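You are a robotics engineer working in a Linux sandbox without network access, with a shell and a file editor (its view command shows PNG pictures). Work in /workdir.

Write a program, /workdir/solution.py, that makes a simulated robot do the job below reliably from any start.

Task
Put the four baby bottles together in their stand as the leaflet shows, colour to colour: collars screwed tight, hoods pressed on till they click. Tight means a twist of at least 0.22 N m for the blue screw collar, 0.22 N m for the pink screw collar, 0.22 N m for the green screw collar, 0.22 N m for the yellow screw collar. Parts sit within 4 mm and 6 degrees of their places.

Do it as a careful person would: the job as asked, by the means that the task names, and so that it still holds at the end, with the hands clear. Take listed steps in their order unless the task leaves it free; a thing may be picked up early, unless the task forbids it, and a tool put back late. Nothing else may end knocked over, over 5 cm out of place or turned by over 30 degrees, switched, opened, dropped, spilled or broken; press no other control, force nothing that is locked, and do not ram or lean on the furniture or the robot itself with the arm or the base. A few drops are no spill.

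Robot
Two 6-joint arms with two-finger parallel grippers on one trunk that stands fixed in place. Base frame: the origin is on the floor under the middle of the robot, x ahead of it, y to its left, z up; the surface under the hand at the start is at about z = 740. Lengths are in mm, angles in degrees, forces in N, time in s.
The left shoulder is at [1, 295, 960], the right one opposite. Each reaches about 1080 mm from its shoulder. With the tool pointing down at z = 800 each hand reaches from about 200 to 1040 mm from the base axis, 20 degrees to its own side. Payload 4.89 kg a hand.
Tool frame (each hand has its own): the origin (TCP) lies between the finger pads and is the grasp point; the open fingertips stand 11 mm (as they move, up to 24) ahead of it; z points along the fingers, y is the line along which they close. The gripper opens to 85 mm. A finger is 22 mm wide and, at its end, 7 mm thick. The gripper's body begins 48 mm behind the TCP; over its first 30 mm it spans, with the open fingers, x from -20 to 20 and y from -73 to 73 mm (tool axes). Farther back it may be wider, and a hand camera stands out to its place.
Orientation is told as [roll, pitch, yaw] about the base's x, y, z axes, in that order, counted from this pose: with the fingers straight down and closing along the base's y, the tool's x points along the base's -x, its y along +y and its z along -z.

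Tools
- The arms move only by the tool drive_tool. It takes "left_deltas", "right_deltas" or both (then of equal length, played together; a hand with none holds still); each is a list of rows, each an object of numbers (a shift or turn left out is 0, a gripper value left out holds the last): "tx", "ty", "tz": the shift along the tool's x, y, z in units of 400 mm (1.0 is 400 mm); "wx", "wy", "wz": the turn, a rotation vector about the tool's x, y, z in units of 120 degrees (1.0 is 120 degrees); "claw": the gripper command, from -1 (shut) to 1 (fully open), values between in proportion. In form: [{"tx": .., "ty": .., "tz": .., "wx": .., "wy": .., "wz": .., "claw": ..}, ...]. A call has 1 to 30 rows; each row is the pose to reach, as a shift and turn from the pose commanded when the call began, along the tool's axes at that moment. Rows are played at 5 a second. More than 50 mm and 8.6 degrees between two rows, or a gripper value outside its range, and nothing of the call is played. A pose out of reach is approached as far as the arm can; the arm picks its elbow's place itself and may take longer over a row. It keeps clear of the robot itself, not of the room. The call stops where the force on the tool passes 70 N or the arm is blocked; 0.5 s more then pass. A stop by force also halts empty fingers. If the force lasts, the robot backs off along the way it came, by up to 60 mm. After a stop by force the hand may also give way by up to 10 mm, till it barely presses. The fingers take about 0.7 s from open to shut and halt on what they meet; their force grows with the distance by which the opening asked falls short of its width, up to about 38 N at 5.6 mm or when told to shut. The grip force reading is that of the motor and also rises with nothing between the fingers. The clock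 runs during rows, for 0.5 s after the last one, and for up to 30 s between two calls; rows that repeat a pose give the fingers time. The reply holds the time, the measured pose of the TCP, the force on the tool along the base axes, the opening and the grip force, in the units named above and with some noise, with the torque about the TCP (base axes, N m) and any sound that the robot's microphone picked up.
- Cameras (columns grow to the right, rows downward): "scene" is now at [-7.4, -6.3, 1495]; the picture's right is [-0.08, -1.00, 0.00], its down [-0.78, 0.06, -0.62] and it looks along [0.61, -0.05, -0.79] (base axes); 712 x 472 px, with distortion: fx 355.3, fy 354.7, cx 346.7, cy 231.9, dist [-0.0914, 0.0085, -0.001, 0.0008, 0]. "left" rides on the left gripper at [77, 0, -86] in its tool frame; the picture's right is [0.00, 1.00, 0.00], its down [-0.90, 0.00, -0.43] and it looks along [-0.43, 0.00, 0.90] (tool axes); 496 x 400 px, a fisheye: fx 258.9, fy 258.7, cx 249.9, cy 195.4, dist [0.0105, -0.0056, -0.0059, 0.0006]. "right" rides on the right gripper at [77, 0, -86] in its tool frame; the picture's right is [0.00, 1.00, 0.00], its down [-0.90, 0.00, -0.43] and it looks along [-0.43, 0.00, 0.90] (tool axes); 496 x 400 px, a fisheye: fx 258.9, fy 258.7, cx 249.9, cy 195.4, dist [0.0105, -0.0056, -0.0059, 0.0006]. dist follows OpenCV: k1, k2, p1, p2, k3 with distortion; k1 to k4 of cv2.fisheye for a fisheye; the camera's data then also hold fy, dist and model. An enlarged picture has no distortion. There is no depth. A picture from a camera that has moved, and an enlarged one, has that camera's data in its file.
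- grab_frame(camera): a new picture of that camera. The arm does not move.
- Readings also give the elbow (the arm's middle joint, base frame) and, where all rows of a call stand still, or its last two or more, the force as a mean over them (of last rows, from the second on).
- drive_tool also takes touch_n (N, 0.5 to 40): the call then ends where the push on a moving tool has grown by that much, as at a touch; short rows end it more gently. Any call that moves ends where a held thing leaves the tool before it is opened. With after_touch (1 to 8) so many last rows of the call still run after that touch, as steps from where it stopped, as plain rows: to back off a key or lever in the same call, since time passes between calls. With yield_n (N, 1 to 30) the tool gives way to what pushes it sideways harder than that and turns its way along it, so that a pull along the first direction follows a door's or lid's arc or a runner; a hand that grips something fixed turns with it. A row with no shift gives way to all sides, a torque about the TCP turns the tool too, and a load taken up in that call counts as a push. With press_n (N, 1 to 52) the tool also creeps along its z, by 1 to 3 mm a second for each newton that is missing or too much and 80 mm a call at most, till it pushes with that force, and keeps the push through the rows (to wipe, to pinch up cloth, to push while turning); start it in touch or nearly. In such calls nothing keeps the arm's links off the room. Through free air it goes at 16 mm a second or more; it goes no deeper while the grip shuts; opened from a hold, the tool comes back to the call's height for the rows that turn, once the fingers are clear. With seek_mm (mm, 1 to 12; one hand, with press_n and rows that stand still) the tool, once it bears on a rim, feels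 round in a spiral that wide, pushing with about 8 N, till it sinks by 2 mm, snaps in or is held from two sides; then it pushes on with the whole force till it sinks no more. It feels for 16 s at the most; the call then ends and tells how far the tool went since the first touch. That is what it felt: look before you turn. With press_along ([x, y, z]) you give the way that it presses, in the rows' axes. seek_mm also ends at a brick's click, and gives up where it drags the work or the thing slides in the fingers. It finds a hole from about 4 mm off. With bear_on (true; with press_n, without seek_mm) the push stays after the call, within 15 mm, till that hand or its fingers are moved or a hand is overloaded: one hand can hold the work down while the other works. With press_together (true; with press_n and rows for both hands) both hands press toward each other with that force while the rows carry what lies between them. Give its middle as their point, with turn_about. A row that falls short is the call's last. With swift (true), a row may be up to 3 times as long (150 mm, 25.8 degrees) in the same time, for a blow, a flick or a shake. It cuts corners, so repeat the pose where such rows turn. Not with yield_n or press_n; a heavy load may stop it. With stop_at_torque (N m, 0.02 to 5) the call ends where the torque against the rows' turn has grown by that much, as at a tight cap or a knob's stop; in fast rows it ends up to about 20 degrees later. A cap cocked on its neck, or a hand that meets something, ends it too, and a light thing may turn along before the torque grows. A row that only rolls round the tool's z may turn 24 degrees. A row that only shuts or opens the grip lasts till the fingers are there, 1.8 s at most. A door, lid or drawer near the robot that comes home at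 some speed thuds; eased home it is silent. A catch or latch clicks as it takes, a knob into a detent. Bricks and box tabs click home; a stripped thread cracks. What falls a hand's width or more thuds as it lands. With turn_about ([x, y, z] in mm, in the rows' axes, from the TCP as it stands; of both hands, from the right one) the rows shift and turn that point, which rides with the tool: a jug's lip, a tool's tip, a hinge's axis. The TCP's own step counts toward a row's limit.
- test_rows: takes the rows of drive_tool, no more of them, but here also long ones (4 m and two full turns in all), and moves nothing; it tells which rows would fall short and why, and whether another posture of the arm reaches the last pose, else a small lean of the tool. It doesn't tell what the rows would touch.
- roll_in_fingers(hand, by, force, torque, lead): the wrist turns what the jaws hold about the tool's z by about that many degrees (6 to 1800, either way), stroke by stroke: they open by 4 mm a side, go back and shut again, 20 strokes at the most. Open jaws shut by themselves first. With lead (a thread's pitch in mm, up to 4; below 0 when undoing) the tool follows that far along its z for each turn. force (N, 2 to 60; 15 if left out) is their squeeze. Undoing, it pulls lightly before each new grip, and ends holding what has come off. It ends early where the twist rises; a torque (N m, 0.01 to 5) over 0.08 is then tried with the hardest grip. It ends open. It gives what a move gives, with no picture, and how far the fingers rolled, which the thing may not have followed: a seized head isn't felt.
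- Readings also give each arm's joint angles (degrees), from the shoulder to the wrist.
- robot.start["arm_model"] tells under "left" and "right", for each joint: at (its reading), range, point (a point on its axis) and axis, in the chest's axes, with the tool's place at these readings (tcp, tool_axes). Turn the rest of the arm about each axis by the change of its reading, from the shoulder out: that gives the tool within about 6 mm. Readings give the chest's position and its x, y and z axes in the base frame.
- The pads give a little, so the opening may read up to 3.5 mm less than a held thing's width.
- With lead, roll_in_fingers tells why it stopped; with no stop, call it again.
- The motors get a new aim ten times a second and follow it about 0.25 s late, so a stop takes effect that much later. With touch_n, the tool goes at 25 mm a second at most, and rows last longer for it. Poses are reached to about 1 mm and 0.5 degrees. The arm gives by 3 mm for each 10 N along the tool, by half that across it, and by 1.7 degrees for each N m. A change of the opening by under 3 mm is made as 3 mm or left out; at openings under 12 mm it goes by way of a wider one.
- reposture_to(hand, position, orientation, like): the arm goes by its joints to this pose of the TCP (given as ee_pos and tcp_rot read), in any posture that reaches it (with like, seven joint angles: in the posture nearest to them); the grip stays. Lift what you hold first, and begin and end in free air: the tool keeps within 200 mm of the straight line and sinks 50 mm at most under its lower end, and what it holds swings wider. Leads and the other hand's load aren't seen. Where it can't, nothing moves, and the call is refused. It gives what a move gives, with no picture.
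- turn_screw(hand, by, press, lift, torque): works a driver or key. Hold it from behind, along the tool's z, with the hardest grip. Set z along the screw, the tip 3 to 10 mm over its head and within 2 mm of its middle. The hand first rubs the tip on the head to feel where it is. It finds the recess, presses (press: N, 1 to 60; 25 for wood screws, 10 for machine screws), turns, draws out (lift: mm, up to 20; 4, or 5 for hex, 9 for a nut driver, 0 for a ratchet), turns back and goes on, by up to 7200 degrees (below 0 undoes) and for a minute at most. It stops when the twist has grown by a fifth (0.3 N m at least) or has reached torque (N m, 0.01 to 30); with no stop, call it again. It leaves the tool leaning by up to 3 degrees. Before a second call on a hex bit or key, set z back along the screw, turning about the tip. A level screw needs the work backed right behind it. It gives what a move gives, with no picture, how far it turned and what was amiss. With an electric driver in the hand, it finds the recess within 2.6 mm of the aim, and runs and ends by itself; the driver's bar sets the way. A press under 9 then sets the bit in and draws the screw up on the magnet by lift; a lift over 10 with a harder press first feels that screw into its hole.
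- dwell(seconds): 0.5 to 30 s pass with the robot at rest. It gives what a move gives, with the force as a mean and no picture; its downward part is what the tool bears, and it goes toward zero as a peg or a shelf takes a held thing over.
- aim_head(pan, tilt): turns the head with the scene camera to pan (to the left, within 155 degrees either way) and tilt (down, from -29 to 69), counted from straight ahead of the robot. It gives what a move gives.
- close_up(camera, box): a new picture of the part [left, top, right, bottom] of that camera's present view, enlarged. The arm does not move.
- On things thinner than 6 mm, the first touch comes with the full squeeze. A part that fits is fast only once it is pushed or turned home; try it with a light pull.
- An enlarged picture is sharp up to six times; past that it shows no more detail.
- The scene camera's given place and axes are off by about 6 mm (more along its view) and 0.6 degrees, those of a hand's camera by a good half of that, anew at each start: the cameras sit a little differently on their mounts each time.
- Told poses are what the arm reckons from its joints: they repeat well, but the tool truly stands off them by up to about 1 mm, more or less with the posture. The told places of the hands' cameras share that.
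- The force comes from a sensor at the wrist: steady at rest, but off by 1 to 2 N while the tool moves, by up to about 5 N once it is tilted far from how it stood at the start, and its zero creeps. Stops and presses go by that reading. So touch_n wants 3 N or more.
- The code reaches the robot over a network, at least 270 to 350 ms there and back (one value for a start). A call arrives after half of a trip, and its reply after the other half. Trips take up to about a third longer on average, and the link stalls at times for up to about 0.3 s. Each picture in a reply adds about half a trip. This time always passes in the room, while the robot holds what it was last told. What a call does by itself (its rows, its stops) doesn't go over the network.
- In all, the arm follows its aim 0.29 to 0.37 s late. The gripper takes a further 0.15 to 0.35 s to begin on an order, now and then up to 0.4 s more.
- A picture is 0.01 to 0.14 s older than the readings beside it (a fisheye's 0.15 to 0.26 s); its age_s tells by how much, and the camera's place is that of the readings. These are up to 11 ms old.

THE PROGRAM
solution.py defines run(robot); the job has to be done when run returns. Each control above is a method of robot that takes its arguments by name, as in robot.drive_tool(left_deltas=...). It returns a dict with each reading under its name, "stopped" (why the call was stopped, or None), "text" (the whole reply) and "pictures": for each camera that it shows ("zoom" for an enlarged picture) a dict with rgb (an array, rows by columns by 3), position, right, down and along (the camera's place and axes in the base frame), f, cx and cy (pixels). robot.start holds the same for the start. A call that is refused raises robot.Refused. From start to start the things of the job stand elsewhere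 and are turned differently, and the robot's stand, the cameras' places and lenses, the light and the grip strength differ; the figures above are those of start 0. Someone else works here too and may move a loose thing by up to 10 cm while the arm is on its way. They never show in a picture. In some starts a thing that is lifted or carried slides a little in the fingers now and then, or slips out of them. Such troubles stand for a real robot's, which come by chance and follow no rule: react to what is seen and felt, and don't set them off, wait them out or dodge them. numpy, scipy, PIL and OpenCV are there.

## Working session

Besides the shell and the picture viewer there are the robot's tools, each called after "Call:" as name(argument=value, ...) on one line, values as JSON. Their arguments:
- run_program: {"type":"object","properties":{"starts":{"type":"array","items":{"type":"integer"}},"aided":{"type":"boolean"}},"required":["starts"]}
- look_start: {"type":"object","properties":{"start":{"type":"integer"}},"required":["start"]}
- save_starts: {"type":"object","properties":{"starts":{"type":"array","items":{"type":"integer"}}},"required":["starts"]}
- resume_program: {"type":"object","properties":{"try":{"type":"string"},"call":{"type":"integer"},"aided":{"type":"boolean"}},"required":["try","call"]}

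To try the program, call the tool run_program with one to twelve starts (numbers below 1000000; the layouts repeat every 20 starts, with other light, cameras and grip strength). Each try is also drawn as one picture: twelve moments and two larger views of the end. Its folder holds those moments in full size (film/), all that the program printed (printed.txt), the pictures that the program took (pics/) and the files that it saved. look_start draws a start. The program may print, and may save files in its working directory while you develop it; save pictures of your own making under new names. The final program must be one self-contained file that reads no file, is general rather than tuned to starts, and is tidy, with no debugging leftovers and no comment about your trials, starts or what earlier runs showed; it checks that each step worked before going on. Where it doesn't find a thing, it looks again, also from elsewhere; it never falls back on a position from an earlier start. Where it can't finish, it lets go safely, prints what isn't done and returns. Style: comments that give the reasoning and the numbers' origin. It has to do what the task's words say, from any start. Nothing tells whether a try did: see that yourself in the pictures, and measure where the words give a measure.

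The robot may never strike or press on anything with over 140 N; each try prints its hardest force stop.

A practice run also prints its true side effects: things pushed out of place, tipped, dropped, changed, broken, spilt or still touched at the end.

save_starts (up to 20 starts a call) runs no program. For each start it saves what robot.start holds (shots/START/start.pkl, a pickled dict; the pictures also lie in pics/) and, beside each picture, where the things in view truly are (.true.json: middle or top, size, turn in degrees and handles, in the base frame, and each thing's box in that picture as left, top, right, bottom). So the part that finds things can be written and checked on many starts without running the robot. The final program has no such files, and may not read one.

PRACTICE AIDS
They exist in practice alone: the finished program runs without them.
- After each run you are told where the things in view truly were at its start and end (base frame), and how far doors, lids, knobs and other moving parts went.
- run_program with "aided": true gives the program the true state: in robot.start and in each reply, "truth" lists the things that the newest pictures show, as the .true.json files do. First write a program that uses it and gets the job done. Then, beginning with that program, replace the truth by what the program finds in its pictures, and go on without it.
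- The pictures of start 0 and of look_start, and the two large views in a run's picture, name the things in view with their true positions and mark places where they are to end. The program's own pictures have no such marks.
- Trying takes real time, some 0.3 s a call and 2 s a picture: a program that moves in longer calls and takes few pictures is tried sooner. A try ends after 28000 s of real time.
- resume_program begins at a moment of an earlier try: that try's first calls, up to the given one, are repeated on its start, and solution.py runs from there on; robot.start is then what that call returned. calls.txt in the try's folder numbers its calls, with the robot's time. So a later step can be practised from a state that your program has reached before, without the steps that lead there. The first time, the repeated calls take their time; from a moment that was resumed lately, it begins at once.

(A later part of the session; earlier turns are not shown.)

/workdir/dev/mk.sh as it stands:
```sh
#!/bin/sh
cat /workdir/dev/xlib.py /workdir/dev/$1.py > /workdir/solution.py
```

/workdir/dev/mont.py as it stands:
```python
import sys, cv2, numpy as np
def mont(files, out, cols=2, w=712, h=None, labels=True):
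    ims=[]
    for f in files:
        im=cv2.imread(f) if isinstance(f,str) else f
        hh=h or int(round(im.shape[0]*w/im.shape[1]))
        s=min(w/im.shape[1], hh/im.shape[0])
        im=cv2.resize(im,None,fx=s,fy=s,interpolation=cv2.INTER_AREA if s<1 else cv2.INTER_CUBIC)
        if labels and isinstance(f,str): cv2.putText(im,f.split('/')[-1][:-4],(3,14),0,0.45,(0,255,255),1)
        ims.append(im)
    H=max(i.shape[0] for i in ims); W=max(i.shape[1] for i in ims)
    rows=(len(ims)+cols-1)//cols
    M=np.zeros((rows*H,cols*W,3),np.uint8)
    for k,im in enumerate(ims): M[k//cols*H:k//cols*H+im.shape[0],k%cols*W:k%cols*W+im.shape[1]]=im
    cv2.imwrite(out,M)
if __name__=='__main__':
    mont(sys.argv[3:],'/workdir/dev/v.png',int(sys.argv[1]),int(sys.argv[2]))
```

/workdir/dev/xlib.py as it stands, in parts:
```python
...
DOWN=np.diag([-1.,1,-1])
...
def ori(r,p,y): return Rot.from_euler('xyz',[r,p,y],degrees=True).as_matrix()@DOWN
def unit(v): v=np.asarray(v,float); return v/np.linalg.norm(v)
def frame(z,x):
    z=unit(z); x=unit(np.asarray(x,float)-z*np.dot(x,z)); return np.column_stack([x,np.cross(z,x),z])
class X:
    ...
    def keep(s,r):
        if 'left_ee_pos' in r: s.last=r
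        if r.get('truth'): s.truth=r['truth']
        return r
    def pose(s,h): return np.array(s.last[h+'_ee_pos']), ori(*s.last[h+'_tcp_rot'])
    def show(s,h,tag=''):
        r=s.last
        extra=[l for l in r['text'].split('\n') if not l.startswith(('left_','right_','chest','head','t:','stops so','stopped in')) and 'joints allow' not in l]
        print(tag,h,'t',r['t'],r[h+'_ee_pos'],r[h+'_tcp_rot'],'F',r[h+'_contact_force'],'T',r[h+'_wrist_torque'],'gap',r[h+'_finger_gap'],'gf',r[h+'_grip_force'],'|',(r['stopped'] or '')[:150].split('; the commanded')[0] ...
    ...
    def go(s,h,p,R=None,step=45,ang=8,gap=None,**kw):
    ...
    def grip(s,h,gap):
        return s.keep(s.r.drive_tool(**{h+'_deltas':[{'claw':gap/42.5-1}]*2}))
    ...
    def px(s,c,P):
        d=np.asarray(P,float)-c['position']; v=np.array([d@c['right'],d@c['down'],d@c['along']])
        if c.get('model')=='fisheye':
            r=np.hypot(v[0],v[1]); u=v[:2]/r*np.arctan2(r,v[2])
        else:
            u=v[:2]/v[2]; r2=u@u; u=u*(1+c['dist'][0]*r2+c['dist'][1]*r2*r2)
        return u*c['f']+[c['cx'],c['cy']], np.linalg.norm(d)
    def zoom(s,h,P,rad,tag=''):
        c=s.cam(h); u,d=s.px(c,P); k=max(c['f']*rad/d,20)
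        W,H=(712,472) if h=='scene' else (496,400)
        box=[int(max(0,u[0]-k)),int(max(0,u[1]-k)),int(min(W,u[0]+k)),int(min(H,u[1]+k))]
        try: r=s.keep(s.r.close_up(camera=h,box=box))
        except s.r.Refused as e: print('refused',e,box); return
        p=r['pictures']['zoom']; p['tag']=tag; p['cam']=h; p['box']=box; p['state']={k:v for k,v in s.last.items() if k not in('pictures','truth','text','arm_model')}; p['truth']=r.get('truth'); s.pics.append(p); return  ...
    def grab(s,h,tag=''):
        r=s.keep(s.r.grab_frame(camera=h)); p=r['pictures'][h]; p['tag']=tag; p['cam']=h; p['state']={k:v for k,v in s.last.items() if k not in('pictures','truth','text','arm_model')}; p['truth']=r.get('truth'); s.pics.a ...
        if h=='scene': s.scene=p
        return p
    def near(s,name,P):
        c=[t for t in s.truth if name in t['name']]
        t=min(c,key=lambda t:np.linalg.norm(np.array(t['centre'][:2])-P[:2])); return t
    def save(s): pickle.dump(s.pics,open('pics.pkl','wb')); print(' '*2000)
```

```bash
cd /workdir; cat > dev/x5.py <<'E'
def run(robot):
    x=X(robot); L,Rt='left','right'
    x.keep(robot.dwell(seconds=0.5)); x.grab('scene')
    ring=np.array([740.,127])
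    def tr(*names):
        x.grab('scene'); print('   truth',[(t['name'][:10],t['centre'],t['yaw'],t['tilt']) for t in [x.near(n,ring) for n in names]])
    x.grip(Rt,60); x.go(Rt,[*ring,930],ori(0,0,0)); x.go(Rt,[*ring,877],ori(0,0,0))
    for n in (5,15,25,35,45):
        x.go(Rt,[*ring,877],ori(0,0,50)); x.go(Rt,[*ring,877],ori(0,0,50))
        x.grip(Rt,0)
        x.keep(robot.drive_tool(right_deltas=[{}]*3,press_n=n)); x.show(Rt,'press'); tr('blue screw','blue baby')
        x.keep(robot.drive_tool(right_deltas=[{'wz':k*10/120} for k in range(1,11)],press_n=n)); x.show(Rt,'turn'); tr('blue screw','blue baby','stand')
        x.go(Rt,x.pose(Rt)[0]+[0,0,n*0.3]); x.grip(Rt,60)
    x.save()
E
dev/mk.sh x5
```

```text
(no output)
```

Call:
resume_program(try="006_start14", call=72, aided=true)

```text
start 14: the program ran to its end; ended at 234 s after 50 calls; force stops 0; side effects: none; picture: runs/008_start14/film.png
truly, at the start (base frame, mm): bottle stand middle [740.0, 10.0, 763.0], turned -90.0 degrees; blue baby bottle middle [833.0, 126.0, 797.0], turned -89.0 degrees; air vent middle [538.0, 331.0, 756.0], turned 46.0 degrees; teat middle [547.0, 238.0, 765.0], turned 84.0 degrees; pink baby bottle middle [821.0, -388.0, 797.0], turned -47.0 degrees; air vent middle [710.0, 396.0, 756.0], turned -176.0 degrees; teat middle [550.0, -6.0, 765.0], turned 131.0 degrees; green baby bottle middle [828.0, -16.0, 797.0], turned 2.0 degrees; air vent middle [546.0, -114.0, 756.0], turned -34.0 degrees; teat middle [648.0, 54.0, 765.0], turned -122.0 degrees; yellow baby bottle middle [955.0, -230.0, 790.0], turned 34.0 degrees; air vent middle [611.0, -310.0, 756.0], turned -94.0 degrees; teat middle [615.0, -395.0, 765.0], turned 92.0 degrees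; blue screw collar middle [683.0, -251.0, 757.0], turned 165.0 degrees; blue bottle hood middle [828.0, 386.0, 770.0], turned 80.0 degrees; pink screw collar middle [639.0, 252.0, 757.0], turned -168.0 degrees
truly, at the end (base frame, mm): bottle stand middle [740.0, 10.0, 763.0], turned -90.0 degrees; blue baby bottle middle [740.0, 127.0, 807.0], turned 145.0 degrees; teat middle [740.0, 127.0, 879.0], turned -32.0 degrees; pink baby bottle middle [821.0, -388.0, 797.0], turned -47.0 degrees; air vent middle [710.0, 396.0, 756.0], turned -176.0 degrees; teat middle [550.0, -6.0, 765.0], turned 131.0 degrees; green baby bottle middle [828.0, -16.0, 797.0], turned 2.0 degrees; air vent middle [546.0, -114.0, 756.0], turned -34.0 degrees; teat middle [648.0, 54.0, 765.0], turned -122.0 degrees; yellow baby bottle middle [955.0, -230.0, 790.0], turned 34.0 degrees; air vent middle [611.0, -310.0, 756.0], turned -94.0 degrees; teat middle [615.0, -395.0, 765.0], turned 92.0 degrees; blue screw collar middle [740.0, 127.0, 860.0], turned -84.0 degrees; blue bottle hood middle [828.0, 386.0, 770.0], turned 80.0 degrees; pink screw collar middle [639.0, 252.0, 757.0], turned -168.0 degrees; pink bottle hood middle [864.0, -111.0, 770.0], turned -42.0 degrees
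6.2 [740.7, 127.8, 870.2] [-0.1, -0.5, 50.1] F [-1.1, -1.3, 18.3] T [0.0, -0.02, -0.05] gap 47.9 gf 33.3 |  []
   truth [('blue screw', [741.0, 128.0, 860.0], 7.0, 0), ('blue baby ', [741.0, 127.0, 807.0], -146.0, 0)]
turn right t 229.7 [741.1, 126.8, 851.5] [0.2, 0.0, -49.3] F [-5.0, -5.3, 40.9] T [-0.33, 0.42, 0.28] gap 47.6 gf 34.1 |  []
   truth [('blue screw', [741.0, 128.0, 860.0], -83.0, 0), ('blue baby ', [741.0, 128.0, 807.0], 146.0, 0), ('bottle sta', [740.0, 10.0, 763.0], -90.0, 0)]
```

```bash
cd /workdir; d=$(ls -d runs/* | tail -1); echo $d; cut -c1-420 $d/printed.txt | sed 's/  *$//'
```

```text
runs/008_start14
press right t 160.8 [740.3, 127.7, 877.5] [0.1, 0.0, 50.2] F [-0.9, -0.4, 5.5] T [-0.03, 0.03, -0.03] gap 47.3 gf 33.4 |  []
   truth [('blue screw', [740.0, 127.0, 863.0], 41.0, 0), ('blue baby ', [740.0, 127.0, 807.0], -96.0, 0)]
turn right t 164.6 [740.2, 126.9, 876.9] [-0.1, -0.1, -49.9] F [-1.3, -0.2, 4.0] T [-0.03, -0.09, 0.01] gap 47.3 gf 33.2 |  []
   truth [('blue screw', [740.0, 128.0, 862.0], -59.0, 0), ('blue baby ', [740.0, 128.0, 807.0], -102.0, 0), ('bottle sta', [740.0, 10.0, 763.0], -90.0, 0)]
press right t 177.0 [740.1, 127.5, 876.9] [0.0, -0.2, 50.1] F [-1.6, -1.1, 16.9] T [-0.01, 0.0, -0.03] gap 47.9 gf 33.9 |  []
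   truth [('blue screw', [741.0, 128.0, 862.0], -59.0, 0), ('blue baby ', [741.0, 128.0, 807.0], -102.0, 0)]
turn right t 180.5 [740.3, 127.3, 875.8] [0.1, -0.2, -50.0] F [-1.2, -0.3, 13.9] T [-0.15, -0.01, 0.02] gap 47.9 gf 33.7 |  []
   truth [('blue screw', [741.0, 127.0, 861.0], -159.0, 0), ('blue baby ', [741.0, 127.0, 807.0], -102.0, 0), ('bottle sta', [740.0, 10.0, 763.0], -90.0, 0)]
press right t 193.5 [740.3, 127.4, 874.3] [0.0, -0.3, 50.0] F [-2.2, -1.2, 17.5] T [0.0, -0.05, -0.01] gap 47.3 gf 32.9 |  []
   truth [('blue screw', [741.0, 128.0, 861.0], -163.0, 0), ('blue baby ', [741.0, 128.0, 807.0], -103.0, 0)]
turn right t 197.0 [740.6, 127.3, 870.1] [0.5, -0.1, -50.0] F [-2.4, -2.2, 23.3] T [-0.18, 0.06, 0.02] gap 47.3 gf 32.6 |  []
   truth [('blue screw', [741.0, 128.0, 860.0], 97.0, 0), ('blue baby ', [741.0, 128.0, 807.0], -104.0, 0), ('bottle sta', [740.0, 10.0, 763.0], -90.0, 0)]
press right t 209.8 [740.7, 127.5, 870.7] [0.1, -0.6, 50.0] F [-2.3, -1.4, 18.6] T [-0.03, 0.01, -0.03] gap 47.9 gf 33.9 |  []
   truth [('blue screw', [741.0, 128.0, 860.0], 97.0, 0), ('blue baby ', [741.0, 128.0, 807.0], -103.0, 0)]
turn right t 213.4 [740.8, 127.2, 855.3] [0.0, -0.3, -49.4] F [-4.9, -4.4, 35.4] T [-0.29, 0.23, 0.21] gap 46.9 gf 31.5 |  []
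   truth [('blue screw', [741.0, 128.0, 860.0], 7.0, 0), ('blue baby ', [741.0, 128.0, 807.0], -146.0, 0), ('bottle sta', [740.0, 10.0, 763.0], -90.0, 0)]
press right t 226.2 [740.7, 127.8, 870.2] [-0.1, -0.5, 50.1] F [-1.1, -1.3, 18.3] T [0.0, -0.02, -0.05] gap 47.9 gf 33.3 |  []
   truth [('blue screw', [741.0, 128.0, 860.0], 7.0, 0), ('blue baby ', [741.0, 127.0, 807.0], -146.0, 0)]
turn right t 229.7 [741.1, 126.8, 851.5] [0.2, 0.0, -49.3] F [-5.0, -5.3, 40.9] T [-0.33, 0.42, 0.28] gap 47.6 gf 34.1 |  []
   truth [('blue screw', [741.0, 128.0, 860.0], -83.0, 0), ('blue baby ', [741.0, 128.0, 807.0], 146.0, 0), ('bottle sta', [740.0, 10.0, 763.0], -90.0, 0)]
```

```bash
cd /workdir
cat > dev/x6.py <<'E'
def run(robot):
    x=X(robot); L,Rt='left','right'
    x.keep(robot.dwell(seconds=0.5)); x.grab('scene')
    ring=np.array([740.,127])
    def tr(*names):
        x.grab('scene'); print('   truth',[(t['name'][:10],t['centre'],t['yaw'],t['tilt']) for t in [x.near(n,ring) for n in names]])
    x.grip(Rt,60); x.go(Rt,[*ring,930],ori(0,0,0)); x.go(Rt,[*ring,877],ori(0,0,0))
    b=np.radians(32); z=np.array([np.cos(b),0,-np.sin(b)]); Rh=frame(z,[0,0,-1]); T=np.array([*ring,800])-12*z
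    x.go(L,[600,200,950],Rh,gap=62); x.show(L); x.go(L,T-80*z,Rh); x.show(L); x.zoom(L,[*ring,830],60,'holder'); x.go(L,T,Rh,step=10); x.show(L); print(x.last['left_joint angles'],x.last['right_joint angles'])
    x.grip(L,0); x.show(L,'hold'); x.zoom('scene',[*ring,900],200,'hold')
    for a in (1.4,-1.1):
        print(robot.test_rows(right_deltas=[{'wz':a*k/7} for k in range(1,8)])['text'])
    r=x.keep(robot.roll_in_fingers(hand=Rt,by=720,force=30,torque=0.3,lead=3)); x.show(Rt,'roll'); x.show(L); tr('blue screw','blue baby','stand')
    x.go(Rt,[*ring,874],ori(0,0,30)); x.grip(Rt,0); x.show(Rt,'regrip')
    for k in range(8):
        x.keep(robot.drive_tool(right_deltas=[{'wz':2/120},{'wz':4/120},{'wz':4/120}])); print('  ',x.last['right_tcp_rot'],x.last['right_wrist_torque'],x.last['left_wrist_torque'],x.last['right_contact_force'])
        if x.last['right_wrist_torque'][2]>0.42: break
    x.show(Rt); tr('blue screw','blue baby','stand')
    x.grip(Rt,60); x.grip(L,62); x.go(L,T-80*z,Rh); x.zoom(L,[*ring,850],60,'tight'); x.go(Rt,[*ring,950]); x.go(Rt,[600,-250,1000],ori(0,0,0))
    # hood
    x.go(L,[600,300,1000],ori(0,0,0)); c=[828,386]
    x.go(L,[*c,900],ori(0,0,0),gap=62); x.go(L,[*c,783],ori(0,0,0),step=15); x.grip(L,43); x.show(L,'hood 43'); x.go(L,[*c,960]); x.zoom(L,[*c,955],45,'hood_in')
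    x.go(L,[*ring,960],ori(0,0,0)); x.zoom(L,[*ring,910],80,'hood_over'); x.go(L,[*ring,915],ori(0,0,0)); x.go(L,[*ring,885],ori(0,0,0),touch_n=4); x.show(L,'touch'); tr('blue bottle hood')
    x.grip(L,60); x.go(L,[*ring,955],ori(0,0,0)); x.zoom(L,[*ring,890],55,'hood_loose'); tr('blue bottle hood'); x.grip(L,0)
    x.go(L,[*ring,920],ori(0,0,0),touch_n=4); x.show(L,'touch')
    for n in (6,10,15,20,26):
        x.keep(robot.drive_tool(left_deltas=[{}]*3,press_n=n)); x.show(L,'press %d'%n)
    x.go(L,[*ring,960],gap=60); x.zoom(L,[*ring,890],55,'hood_on'); tr('blue bottle hood','blue screw','teat')
    # the hand from the side
    x.go(L,[650,0,1000],ori(0,0,90),gap=56)
    Rc=frame(unit([1,0,-1]),[0,0,-1]); C=np.array([280.,0,1040]); x.go(Rt,C-Rc@[77,0,-86],Rc)
    x.zoom(Rt,[650,0,1060],120,'hand90'); x.go(L,[650,0,1000],ori(0,0,0)); x.zoom(Rt,[650,0,1060],120,'hand0')
    x.save()
E
dev/mk.sh x6
```

```text
(no output)
```

Call:
resume_program(try="006_start14", call=72, aided=true)

```text
start 14: the program ran to its end; ended at 294 s after 59 calls; force stops 0; side effects: none; picture: runs/009_start14/film.png
truly, at the start (base frame, mm): bottle stand middle [740.0, 10.0, 763.0], turned -90.0 degrees; blue baby bottle middle [833.0, 126.0, 797.0], turned -89.0 degrees; air vent middle [538.0, 331.0, 756.0], turned 46.0 degrees; teat middle [547.0, 238.0, 765.0], turned 84.0 degrees; pink baby bottle middle [821.0, -388.0, 797.0], turned -47.0 degrees; air vent middle [710.0, 396.0, 756.0], turned -176.0 degrees; teat middle [550.0, -6.0, 765.0], turned 131.0 degrees; green baby bottle middle [828.0, -16.0, 797.0], turned 2.0 degrees; air vent middle [546.0, -114.0, 756.0], turned -34.0 degrees; teat middle [648.0, 54.0, 765.0], turned -122.0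 degrees; yellow baby bottle middle [955.0, -230.0, 790.0], turned 34.0 degrees; air vent middle [611.0, -310.0, 756.0], turned -94.0 degrees; teat middle [615.0, -395.0, 765.0], turned 92.0 degrees; blue screw collar middle [683.0, -251.0, 757.0], turned 165.0 degrees; blue bottle hood middle [828.0, 386.0, 770.0], turned 80.0 degrees; pink screw collar middle [639.0, 252.0, 757.0], turned -168.0 degrees
truly, at the end (base frame, mm): bottle stand middle [740.0, 10.0, 763.0], turned -90.0 degrees; blue baby bottle middle [741.0, 127.0, 807.0], turned -97.0 degrees; teat middle [741.0, 126.0, 879.0], turned 83.0 degrees; pink baby bottle middle [821.0, -388.0, 797.0], turned -47.0 degrees; air vent middle [710.0, 396.0, 756.0], turned -176.0 degrees; teat middle [550.0, -6.0, 765.0], turned 131.0 degrees; green baby bottle middle [828.0, -16.0, 797.0], turned 2.0 degrees; air vent middle [546.0, -114.0, 756.0], turned -34.0 degrees; teat middle [648.0, 54.0, 765.0], turned -122.0 degrees; yellow baby bottle middle [955.0, -230.0, 790.0], turned 34.0 degrees; air vent middle [611.0, -310.0, 756.0], turned -94.0 degrees; teat middle [615.0, -395.0, 765.0], turned 92.0 degrees; blue screw collar middle [741.0, 127.0, 857.0], turned 23.0 degrees; blue bottle hood middle [741.0, 127.0, 882.0], turned 80.0 degrees; pink screw collar middle [639.0, 252.0, 757.0], turned -168.0 degrees; pink bottle hood middle [864.0, -111.0, 770.0], turned -42.0 degrees
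 928.9] [-0.4, -0.3, 0.0] F [-1.2, 0.3, 15.5] T [0.1, 0.13, 0.02] gap 0.0 gf 23.9 |  []
press 20 left t 279.1 [740.8, 126.4, 927.9] [-0.3, -0.3, 0.0] F [-2.2, 1.2, 19.4] T [0.14, 0.11, 0.03] gap 0.0 gf 23.8 |  ['heard: snap']
press 26 left t 280.6 [740.9, 126.5, 927.8] [-0.4, -0.3, 0.0] F [-3.1, 0.9, 25.4] T [0.15, 0.23, 0.02] gap 0.0 gf 23.5 |  []
   truth [('blue bottl', [741.0, 127.0, 882.0], 80.0, 0), ('blue screw', [741.0, 127.0, 857.0], 23.0, 0), ('teat', [741.0, 126.0, 879.0], 83.0, 0)]
```

```bash
cd /workdir; d=$(ls -d runs/* | tail -1); echo $d; cut -c1-330 $d/printed.txt | sed 's/  *$//'; python3 dev/mont.py 5 300 $(ls $d/pics/*zoom.png | tail -9)
```

```text
runs/009_start14
 left t 155.6 [599.7, 200.2, 949.8] [-0.3, -58.0, 0.3] F [-0.1, 2.3, 3.6] T [-0.19, 0.33, -0.28] gap 61.5 gf 0.0 |  []
 left t 157.4 [661.5, 127.0, 848.8] [-0.2, -58.1, 0.3] F [0.3, 1.3, 3.0] T [-0.11, 0.29, -0.15] gap 61.5 gf 0.1 |  []
 left t 160.7 [729.9, 126.7, 805.8] [0.7, -58.1, -0.5] F [0.7, 1.7, 3.0] T [-0.15, 0.33, -0.19] gap 61.5 gf 0.1 |  []
[18.3, 52.9, 0.0, 106.3, 215.9, 105.7, 9.6] [30.1, 61.4, 0.0, 35.1, 96.6, 90.4, 30.3]
hold left t 163.4 [729.9, 127.0, 805.7] [0.7, -57.9, -0.9] F [0.4, 1.4, 3.4] T [-0.13, 0.34, -0.17] gap 47.6 gf 33.5 |  []
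right hand would fall short: row 7 (row 7: joint 6 at its end (1 is at the shoulder); short by 1.0 mm and 23.0 degrees; another posture of the arm reaches the last pose)
every row is in reach
roll right t 221.3 [739.9, 126.7, 872.9] [-0.9, -0.5, 0.5] F [-0.2, -0.2, 0.1] T [0.01, -0.03, -0.01] gap 70.7 gf 0.1 |  ['fingers rolled: 720.0', 'strokes: 6']
 left t 221.3 [729.9, 126.9, 805.8] [0.7, -57.9, -0.9] F [0.0, 1.5, 2.8] T [-0.13, 0.23, -0.15] gap 47.6 gf 33.5 |  ['fingers rolled: 720.0', 'strokes: 6']
   truth [('blue screw', [740.0, 127.0, 857.0], 41.0, 0), ('blue baby ', [741.0, 127.0, 807.0], -97.0, 0), ('bottle sta', [740.0, 10.0, 763.0], -90.0, 0)]
regrip right t 226.3 [739.9, 126.5, 874.0] [-0.2, 0.0, 29.7] F [-0.3, -0.2, 0.1] T [0.04, -0.06, -0.05] gap 47.3 gf 33.8 |  []
   [-0.2, 0.0, 26.1] [-0.04, -0.07, 0.07] [-0.14, 0.3, -0.25] [-1.2, -0.2, 0.8]
   [-0.2, 0.0, 22.2] [0.01, 0.03, 0.12] [-0.15, 0.27, -0.29] [0.4, 0.1, 0.1]
   [-0.2, 0.0, 18.2] [-0.02, -0.01, 0.25] [-0.11, 0.32, -0.35] [-0.7, -0.3, 0.7]
   [-0.2, 0.0, 14.6] [0.03, -0.12, 0.37] [-0.08, 0.34, -0.49] [-0.2, -0.1, 0.3]
   [-0.1, 0.0, 10.6] [-0.14, -0.11, 0.45] [-0.05, 0.33, -0.56] [-0.1, -1.1, 0.1]
 right t 234.5 [740.0, 126.4, 874.0] [-0.1, 0.0, 10.6] F [-0.1, -1.1, 0.1] T [-0.14, -0.11, 0.45] gap 47.3 gf 33.2 |  []
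   truth [('blue screw', [740.0, 126.0, 857.0], 23.0, 0), ('blue baby ', [740.0, 127.0, 807.0], -98.0, 0), ('bottle sta', [740.0, 10.0, 763.0], -90.0, 0)]
hood 43 left t 254.8 [827.4, 385.4, 782.9] [-0.2, -0.1, 0.0] F [0.1, -0.2, 0.5] T [0.04, 0.01, 0.02] gap 45.6 gf 9.9 |  []
touch left t 263.4 [740.0, 126.8, 895.3] [0.1, -0.2, 0.0] F [0.0, -0.7, 1.8] T [0.1, 0.01, 0.01] gap 47.3 gf 17.5 | stopped in row 1 (left hand): the force on the tool changed by as much as was asked []
   truth [('blue bottl', [741.0, 127.0, 883.0], 80.0, 0)]
   truth [('blue bottl', [741.0, 127.0, 883.0], 80.0, 0)]
touch left t 272.6 [740.3, 126.8, 929.4] [-0.3, -0.1, 0.0] F [-0.7, -0.5, 1.4] T [0.1, -0.07, 0.02] gap 0.0 gf 24.4 | stopped in row 1 (left hand): the force on the tool changed by as much as was asked []
press 6 left t 274.2 [740.5, 126.7, 929.1] [-0.4, -0.2, 0.0] F [-0.4, -0.1, 7.1] T [0.05, 0.04, 0.02] gap 0.0 gf 23.7 |  []
press 10 left t 275.8 [740.8, 126.7, 929.0] [-0.4, -0.2, 0.0] F [-0.8, -0.3, 9.6] T [0.12, 0.08, 0.01] gap 0.0 gf 23.5 |  []
press 15 left t 277.4 [740.9, 126.5, 928.9] [-0.4, -0.3, 0.0] F [-1.2, 0.3, 15.5] T [0.1, 0.13, 0.02] gap 0.0 gf 23.9 |  []
press 20 left t 279.1 [740.8, 126.4, 927.9] [-0.3, -0.3, 0.0] F [-2.2, 1.2, 19.4] T [0.14, 0.11, 0.03] gap 0.0 gf 23.8 |  ['heard: snap']
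press 26 left t 280.6 [740.9, 126.5, 927.8] [-0.4, -0.3, 0.0] F [-3.1, 0.9, 25.4] T [0.15, 0.23, 0.02] gap 0.0 gf 23.5 |  []
   truth [('blue bottl', [741.0, 127.0, 882.0], 80.0, 0), ('blue screw', [741.0, 127.0, 857.0], 23.0, 0), ('teat', [741.0, 126.0, 879.0], 83.0, 0)]
```

View /workdir/dev/v.png

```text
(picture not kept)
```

```bash
cd /workdir; ls runs dev
python3 - <<'E'
import pickle,cv2,numpy as np
P=pickle.load(open('runs/009_start14/pics.pkl','rb'))
out=[]
for p in P:
    if not p['tag'].startswith('hand'): continue
    tcp=np.array(p['state']['left_ee_pos']); S=3.2; H=120
    ys=(np.arange(int(2*H*S))/S-H); Y,Z=np.meshgrid(ys,-ys+70)
    W=tcp+np.stack([0*Y,Y,Z],-1)-p['position']
    u=p['cx']+p['f']*(W@p['right'])/(W@p['along']); v=p['cy']+p['f']*(W@p['down'])/(W@p['along'])
    im=cv2.remap(p['rgb'][...,::-1].copy(),u.astype('f4'),v.astype('f4'),cv2.INTER_CUBIC)
    im=(255*(im/255.)**0.6).astype('u1')
    for k in range(-100,101,20):
        cv2.putText(im,str(k),(int((k+H)*S)-8,12),0,.4,(0,0,255),1)
        for j in range(-40,181,20):
            cv2.drawMarker(im,(int((k+H)*S),int((190-j)*S)),(0,0,255),cv2.MARKER_CROSS,5,1)
            if k==0: cv2.putText(im,str(j),(0,int((190-j)*S)+4),0,.4,(0,0,255),1)
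    out.append(im); print(p['position']-tcp)
cv2.imwrite('dev/v.png',np.hstack(out))
E
```

```text
dev:
m0.png
m1.png
m2.png
m3.png
m4.png
mk.sh
mont.py
tr.py
v.png
x1.py
x2.py
x3.py
x4.py
x5.py
x6.py
xlib.py

runs:
002_start13
003_start13
004_start13
005_start13
006_start14
007_start14
008_start14
009_start14
[-370.3    0.    42.7]
[-370.1    0.8   41.7]
```

View /workdir/dev/v.png

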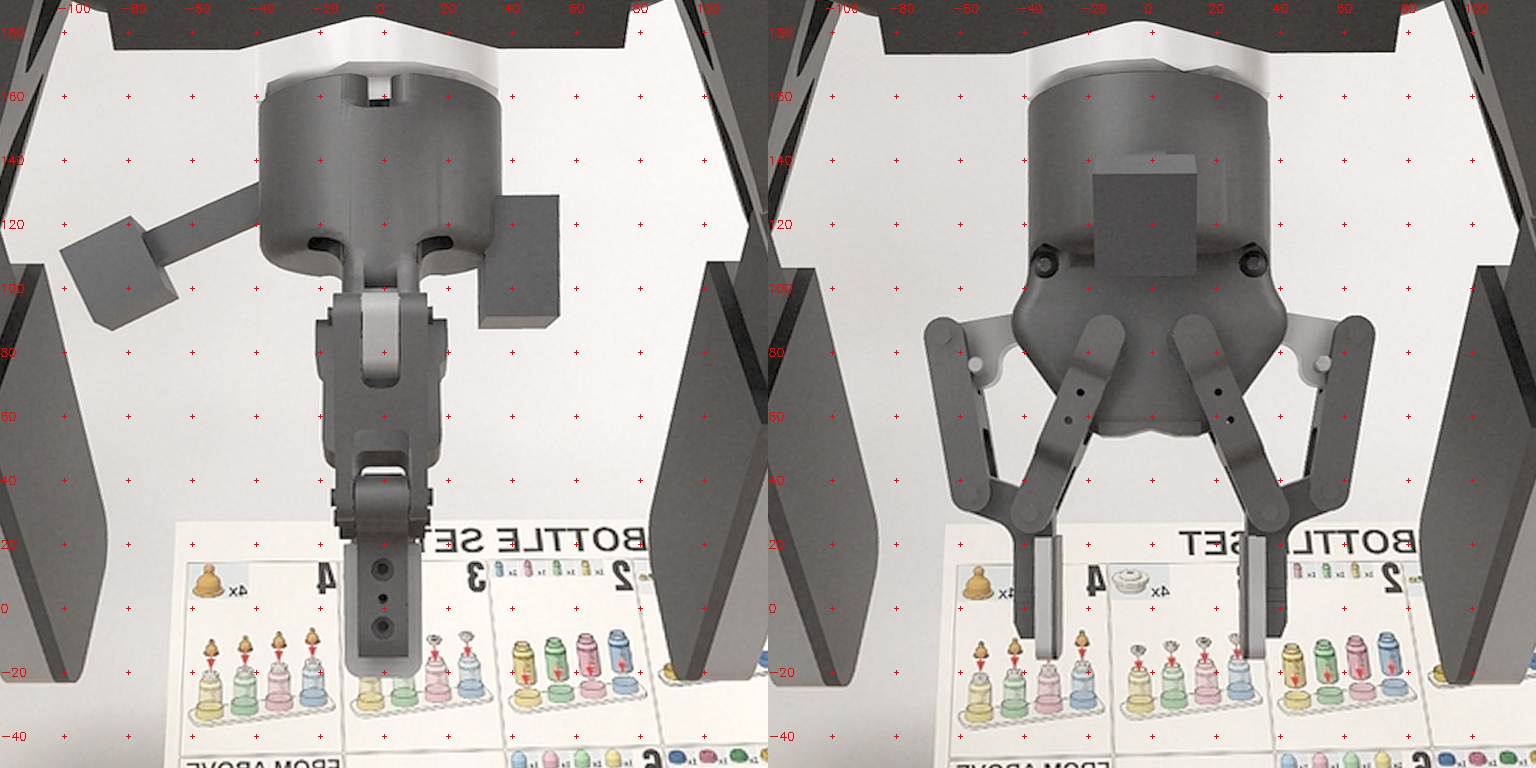

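```bash
cd /workdir
cat > dev/x7.py <<'E'
def run(robot):
    x=X(robot); L,Rt='left','right'
    park={L:[330,430,1100],Rt:[330,-400,1100]}
    for h in (L,Rt): x.go(h,park[h],ori(0,0,0))
    c=x.grab('scene','full')
    st=np.array(x.near('stand',np.zeros(2))['centre'])
    for dy in (230,-270):
        u,_=x.px(c,st+[30,dy,0]); w,hh=150,100
        l=int(np.clip(u[0]-w,0,712-2*w)); t=int(np.clip(u[1]-hh,0,472-2*hh))
        r=robot.close_up(camera='scene',box=[l,t,l+2*w,t+2*hh]); p=r['pictures']['zoom']; p.update(tag='tile',cam='scene',truth=r['truth']); x.pics.append(p)
    T=list(c['truth'])
    for h,s in ((L,1),(Rt,-1)):
        ok=[t for t in T if (t['centre'][1]-st[1])*s>0 and 'stand' not in t['name'] and t['centre'][1]>-480 and np.hypot(t['centre'][0]-60,t['centre'][1]-420*s)<860]
        ok.sort(key=lambda t:-(t['tilt']>0)-0.5*('yellow' in t['name'] or 'hood' in t['name'])-0.01*np.random.rand())
        x.go(h,[st[0]-30,st[1]+s*230,1000],ori(0,0,0)); x.zoom(h,st+[0,s*230,0],260,'wide')
        for t in ok[:3]:
            q=np.array(t['centre']); x.go(h,[q[0],q[1],885],ori(0,0,0),gap=62); x.zoom(h,q,80 if 'baby' in t['name'] else 55,'hover '+t['name'])['thing']=t
        x.go(h,[st[0]-40,st[1]+s*60,900],ori(0,0,0)) if st[0]<800 else x.go(h,[st[0]-80,st[1]+s*100,900],ori(0,0,0))
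        x.zoom(h,st+[0,s*78,0],90,'rings')
        x.go(h,park[h],ori(0,0,0))
    pickle.dump(x.pics,open('pics.pkl','wb'))
E
dev/mk.sh x7
```

```text
(no output)
```

Call:
run_program(starts=[20,22,24,27,29,38], aided=true)

```text
start 20: the program ran to its end; ended at 48 s after 27 calls; force stops 0; side effects: none; picture: runs/010_start20/film.png
truly, at the start (base frame, mm): bottle stand middle [623.0, 52.0, 763.0], turned 89.0 degrees; blue baby bottle middle [680.0, 322.0, 797.0], turned -69.0 degrees; air vent middle [403.0, 365.0, 756.0], turned 61.0 degrees; teat middle [401.0, 191.0, 765.0], turned 60.0 degrees; pink baby bottle middle [816.0, -262.0, 764.0], turned -86.0 degrees; air vent middle [373.0, 253.0, 754.0], turned 78.0 degrees; teat middle [496.0, -168.0, 765.0], turned -56.0 degrees; green baby bottle middle [603.0, 291.0, 797.0], turned -138.0 degrees; air vent middle [410.0, -212.0, 756.0], turned -15.0 degrees; teat middle [517.0, -90.0, 765.0], turned 121.0 degrees; yellow baby bottle middle [804.0, -368.0, 764.0], turned -86.0 degrees; air vent middle [396.0, -70.0, 756.0], turned -123.0 degrees; teat middle [470.0, -298.0, 765.0], turned -88.0 degrees; blue screw collar middle [526.0, 73.0, 757.0], turned 140.0 degrees; blue bottle hood middle [743.0, 412.0, 767.0], turned 88.0 degrees; pink screw collar middle [393.0, 2.0, 757.0], turned 157.0 degrees
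truly, at the end (base frame, mm): bottle stand middle [623.0, 52.0, 763.0], turned 89.0 degrees; blue baby bottle middle [680.0, 322.0, 797.0], turned -69.0 degrees; air vent middle [403.0, 365.0, 756.0], turned 61.0 degrees; teat middle [401.0, 191.0, 765.0], turned 60.0 degrees; pink baby bottle middle [816.0, -262.0, 764.0], turned -86.0 degrees; air vent middle [373.0, 253.0, 754.0], turned 78.0 degrees; teat middle [496.0, -168.0, 765.0], turned -56.0 degrees; green baby bottle middle [603.0, 291.0, 797.0], turned -138.0 degrees; air vent middle [410.0, -212.0, 756.0], turned -15.0 degrees; teat middle [517.0, -90.0, 765.0], turned 121.0 degrees; yellow baby bottle middle [804.0, -368.0, 764.0], turned -86.0 degrees; air vent middle [396.0, -70.0, 756.0], turned -123.0 degrees; teat middle [470.0, -298.0, 765.0], turned -88.0 degrees; blue screw collar middle [526.0, 73.0, 757.0], turned 140.0 degrees; blue bottle hood middle [743.0, 412.0, 767.0], turned 88.0 degrees; pink screw collar middle [393.0, 2.0, 757.0], turned 157.0 degrees

start 22: the program ran to its end; ended at 42 s after 27 calls; force stops 0; side effects: none; picture: runs/010_start22/film.png
truly, at the start (base frame, mm): bottle stand middle [540.0, 10.0, 763.0], turned -90.0 degrees; blue baby bottle middle [644.0, 280.0, 797.0], turned -61.0 degrees; air vent middle [363.0, 325.0, 756.0], turned -166.0 degrees; teat middle [356.0, 73.0, 765.0], turned -35.0 degrees; pink baby bottle middle [654.0, -270.0, 797.0], turned 21.0 degrees; air vent middle [322.0, 131.0, 753.0], turned 11.0 degrees; teat middle [381.0, 166.0, 765.0], turned -4.0 degrees; green baby bottle middle [561.0, 225.0, 797.0], turned -153.0 degrees; air vent middle [500.0, -405.0, 754.0], turned 37.0 degrees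; teat middle [321.0, -109.0, 763.0], turned -105.0 degrees; yellow baby bottle middle [664.0, -372.0, 797.0], turned 94.0 degrees; air vent middle [432.0, -410.0, 753.0], turned 177.0 degrees; teat middle [449.0, 56.0, 765.0], turned 30.0 degrees; blue screw collar middle [433.0, -176.0, 757.0], turned -54.0 degrees; blue bottle hood middle [705.0, 412.0, 767.0], turned -17.0 degrees; pink screw collar middle [531.0, 381.0, 757.0], turned -167.0 degrees
truly, at the end (base frame, mm): bottle stand middle [540.0, 10.0, 763.0], turned -90.0 degrees; blue baby bottle middle [644.0, 280.0, 797.0], turned -61.0 degrees; air vent middle [363.0, 325.0, 756.0], turned -166.0 degrees; teat middle [356.0, 73.0, 765.0], turned -35.0 degrees; pink baby bottle middle [654.0, -270.0, 797.0], turned 21.0 degrees; air vent middle [322.0, 131.0, 753.0], turned 11.0 degrees; teat middle [381.0, 166.0, 765.0], turned -4.0 degrees; green baby bottle middle [561.0, 225.0, 797.0], turned -153.0 degrees; air vent middle [500.0, -405.0, 754.0], turned 37.0 degrees; teat middle [321.0, -109.0, 763.0], turned -105.0 degrees; yellow baby bottle middle [664.0, -372.0, 797.0], turned 94.0 degrees; air vent middle [432.0, -410.0, 753.0], turned 177.0 degrees; teat middle [449.0, 56.0, 765.0], turned 30.0 degrees; blue screw collar middle [433.0, -176.0, 757.0], turned -54.0 degrees; blue bottle hood middle [705.0, 412.0, 767.0], turned -17.0 degrees; pink screw collar middle [531.0, 381.0, 757.0], turned -167.0 degrees

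start 24: the program ran to its end; ended at 44 s after 27 calls; force stops 0; side effects: none; picture: runs/010_start24/film.png
truly, at the start (base frame, mm): bottle stand middle [540.0, 10.0, 763.0], turned -90.0 degrees; blue baby bottle middle [765.0, 268.0, 764.0], turned 93.0 degrees; air vent middle [321.0, 273.0, 753.0], turned 3.0 degrees; teat middle [464.0, 289.0, 765.0], turned -37.0 degrees; pink baby bottle middle [762.0, -376.0, 790.0], turned -89.0 degrees; air vent middle [342.0, -21.0, 756.0], turned 148.0 degrees; teat middle [491.0, 224.0, 765.0], turned 87.0 degrees; green baby bottle middle [774.0, 358.0, 764.0], turned 96.0 degrees; air vent middle [339.0, -326.0, 756.0], turned 155.0 degrees; teat middle [434.0, 46.0, 765.0], turned 138.0 degrees; yellow baby bottle middle [753.0, -262.0, 764.0], turned 87.0 degrees; air vent middle [351.0, -88.0, 756.0], turned -6.0 degrees; teat middle [359.0, 70.0, 765.0], turned 33.0 degrees; blue screw collar middle [364.0, -170.0, 757.0], turned 134.0 degrees; blue bottle hood middle [550.0, 250.0, 770.0], turned -90.0 degrees; pink screw collar middle [328.0, 401.0, 756.0], turned 150.0 degrees
truly, at the end (base frame, mm): bottle stand middle [540.0, 10.0, 763.0], turned -90.0 degrees; blue baby bottle middle [765.0, 268.0, 764.0], turned 93.0 degrees; air vent middle [321.0, 273.0, 753.0], turned 3.0 degrees; teat middle [464.0, 289.0, 765.0], turned -37.0 degrees; pink baby bottle middle [762.0, -376.0, 790.0], turned -89.0 degrees; air vent middle [342.0, -21.0, 756.0], turned 148.0 degrees; teat middle [491.0, 224.0, 765.0], turned 87.0 degrees; green baby bottle middle [774.0, 358.0, 764.0], turned 96.0 degrees; air vent middle [339.0, -326.0, 756.0], turned 155.0 degrees; teat middle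 [434.0, 46.0, 765.0], turned 138.0 degrees; yellow baby bottle middle [753.0, -262.0, 764.0], turned 87.0 degrees; air vent middle [351.0, -88.0, 756.0], turned -6.0 degrees; teat middle [359.0, 70.0, 765.0], turned 33.0 degrees; blue screw collar middle [364.0, -170.0, 757.0], turned 134.0 degrees; blue bottle hood middle [550.0, 250.0, 770.0], turned -90.0 degrees; pink screw collar middle [328.0, 401.0, 756.0], turned 150.0 degrees

start 27: the program ran to its end; ended at 46 s after 27 calls; force stops 0; side effects: none; picture: runs/010_start27/film.png
truly, at the start (base frame, mm): bottle stand middle [654.0, -134.0, 763.0], turned 92.0 degrees; blue baby bottle middle [621.0, 119.0, 797.0], turned 104.0 degrees; air vent middle [529.0, 89.0, 756.0], turned 18.0 degrees; teat middle [481.0, -81.0, 765.0], turned 165.0 degrees; pink baby bottle middle [645.0, -570.0, 764.0], turned -177.0 degrees; air vent middle [383.0, -94.0, 756.0], turned 53.0 degrees; teat middle [369.0, -34.0, 762.0], turned 90.0 degrees; green baby bottle middle [705.0, 129.0, 797.0], turned 77.0 degrees; air vent middle [519.0, -179.0, 756.0], turned 56.0 degrees; teat middle [425.0, -287.0, 765.0], turned -16.0 degrees; yellow baby bottle middle [688.0, -495.0, 797.0], turned -174.0 degrees; air vent middle [433.0, -506.0, 754.0], turned 15.0 degrees; teat middle [395.0, -438.0, 765.0], turned -149.0 degrees; blue screw collar middle [528.0, -248.0, 757.0], turned 69.0 degrees; blue bottle hood middle [652.0, 305.0, 770.0], turned -93.0 degrees; pink screw collar middle [442.0, 151.0, 757.0], turned -123.0 degrees
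truly, at the end (base frame, mm): bottle stand middle [654.0, -134.0, 763.0], turned 92.0 degrees; blue baby bottle middle [621.0, 119.0, 797.0], turned 104.0 degrees; air vent middle [529.0, 89.0, 756.0], turned 18.0 degrees; teat middle [481.0, -81.0, 765.0], turned 165.0 degrees; pink baby bottle middle [645.0, -570.0, 764.0], turned -177.0 degrees; air vent middle [383.0, -94.0, 756.0], turned 53.0 degrees; teat middle [369.0, -34.0, 762.0], turned 90.0 degrees; green baby bottle middle [705.0, 129.0, 797.0], turned 77.0 degrees; air vent middle [519.0, -179.0, 756.0], turned 56.0 degrees; teat middle [425.0, -287.0, 765.0], turned -16.0 degrees; yellow baby bottle middle [688.0, -495.0, 797.0], turned -174.0 degrees; air vent middle [433.0, -506.0, 754.0], turned 15.0 degrees; teat middle [395.0, -438.0, 765.0], turned -149.0 degrees; blue screw collar middle [528.0, -248.0, 757.0], turned 69.0 degrees; blue bottle hood middle [652.0, 305.0, 770.0], turned -93.0 degrees; pink screw collar middle [442.0, 151.0, 757.0], turned -123.0 degrees

start 29: the program ran to its end; ended at 44 s after 27 calls; force stops 0; side effects: none; picture: runs/010_start29/film.png
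truly, at the start (base frame, mm): bottle stand middle [840.0, 10.0, 763.0], turned -90.0 degrees; blue baby bottle middle [929.0, 382.0, 797.0], turned 101.0 degrees; air vent middle [653.0, 127.0, 756.0], turned -49.0 degrees; teat middle [631.0, 341.0, 765.0], turned -79.0 degrees; pink baby bottle middle [871.0, -230.0, 797.0], turned 135.0 degrees; air vent middle [645.0, 279.0, 756.0], turned -11.0 degrees; teat middle [753.0, 197.0, 765.0], turned 64.0 degrees; green baby bottle middle [938.0, 181.0, 797.0], turned -87.0 degrees; air vent middle [675.0, -379.0, 756.0], turned 93.0 degrees; teat middle [691.0, 197.0, 765.0], turned 174.0 degrees; yellow baby bottle middle [1073.0, -290.0, 790.0], turned -115.0 degrees; air vent middle [704.0, -174.0, 756.0], turned -178.0 degrees; teat middle [741.0, -391.0, 765.0], turned 37.0 degrees; blue screw collar middle [674.0, -309.0, 757.0], turned 94.0 degrees; blue bottle hood middle [931.0, 49.0, 770.0], turned 53.0 degrees; pink screw collar middle [754.0, 327.0, 757.0], turned 141.0 degrees
truly, at the end (base frame, mm): bottle stand middle [840.0, 10.0, 763.0], turned -90.0 degrees; blue baby bottle middle [929.0, 382.0, 797.0], turned 101.0 degrees; air vent middle [653.0, 127.0, 756.0], turned -49.0 degrees; teat middle [631.0, 341.0, 765.0], turned -79.0 degrees; pink baby bottle middle [871.0, -230.0, 797.0], turned 135.0 degrees; air vent middle [645.0, 279.0, 756.0], turned -11.0 degrees; teat middle [753.0, 197.0, 765.0], turned 64.0 degrees; green baby bottle middle [938.0, 181.0, 797.0], turned -87.0 degrees; air vent middle [675.0, -379.0, 756.0], turned 93.0 degrees; teat middle [691.0, 197.0, 765.0], turned 174.0 degrees; yellow baby bottle middle [1073.0, -290.0, 790.0], turned -115.0 degrees; air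 vent middle [704.0, -174.0, 756.0], turned -178.0 degrees; teat middle [741.0, -391.0, 765.0], turned 37.0 degrees; blue screw collar middle [674.0, -309.0, 757.0], turned 94.0 degrees; blue bottle hood middle [931.0, 49.0, 770.0], turned 53.0 degrees; pink screw collar middle [754.0, 327.0, 757.0], turned 141.0 degrees

start 38: the program ran to its end; ended at 45 s after 27 calls; force stops 0; side effects: none; picture: runs/010_start38/film.png
truly, at the start (base frame, mm): bottle stand middle [640.0, -90.0, 763.0], turned -90.0 degrees; blue baby bottle middle [865.0, 146.0, 790.0], turned 42.0 degrees; air vent middle [423.0, 75.0, 754.0], turned -101.0 degrees; teat middle [512.0, -208.0, 765.0], turned -117.0 degrees; pink baby bottle middle [727.0, -226.0, 797.0], turned 109.0 degrees; air vent middle [610.0, 137.0, 756.0], turned 164.0 degrees; teat middle [550.0, 161.0, 765.0], turned 62.0 degrees; green baby bottle middle [772.0, -138.0, 797.0], turned -66.0 degrees; air vent middle [560.0, -505.0, 754.0], turned -105.0 degrees; teat middle [432.0, -246.0, 765.0], turned 126.0 degrees; yellow baby bottle middle [674.0, -486.0, 797.0], turned -52.0 degrees; air vent middle [448.0, -424.0, 756.0], turned -114.0 degrees; teat middle [420.0, -112.0, 763.0], turned 81.0 degrees; blue screw collar middle [530.0, -285.0, 757.0], turned -179.0 degrees; blue bottle hood middle [875.0, 232.0, 763.0], turned 151.0 degrees; pink screw collar middle [437.0, -47.0, 757.0], turned 104.0 degrees
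truly, at the end (base frame, mm): bottle stand middle [640.0, -90.0, 763.0], turned -90.0 degrees; blue baby bottle middle [865.0, 146.0, 790.0], turned 42.0 degrees; air vent middle [423.0, 75.0, 754.0], turned -101.0 degrees; teat middle [512.0, -208.0, 765.0], turned -117.0 degrees; pink baby bottle middle [727.0, -226.0, 797.0], turned 109.0 degrees; air vent middle [610.0, 137.0, 756.0], turned 164.0 degrees; teat middle [550.0, 161.0, 765.0], turned 62.0 degrees; green baby bottle middle [772.0, -138.0, 797.0], turned -66.0 degrees; air vent middle [560.0, -505.0, 754.0], turned -105.0 degrees; teat middle [432.0, -246.0, 765.0], turned 126.0 degrees; yellow baby bottle middle [674.0, -486.0, 797.0], turned -52.0 degrees; air vent middle [448.0, -424.0, 756.0], turned -114.0 degrees; teat middle [420.0, -112.0, 763.0], turned 81.0 degrees; blue screw collar middle [530.0, -285.0, 757.0], turned -179.0 degrees; blue bottle hood middle [875.0, 232.0, 763.0], turned 151.0 degrees; pink screw collar middle [437.0, -47.0, 757.0], turned 104.0 degrees
```

```bash
cd /workdir; ls -d runs/* | tail -6; cat runs/01*/printed.txt | cut -c1-300
```

```text
runs/010_start20
runs/010_start22
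runs/010_start24
runs/010_start27
runs/010_start29
runs/010_start38
```

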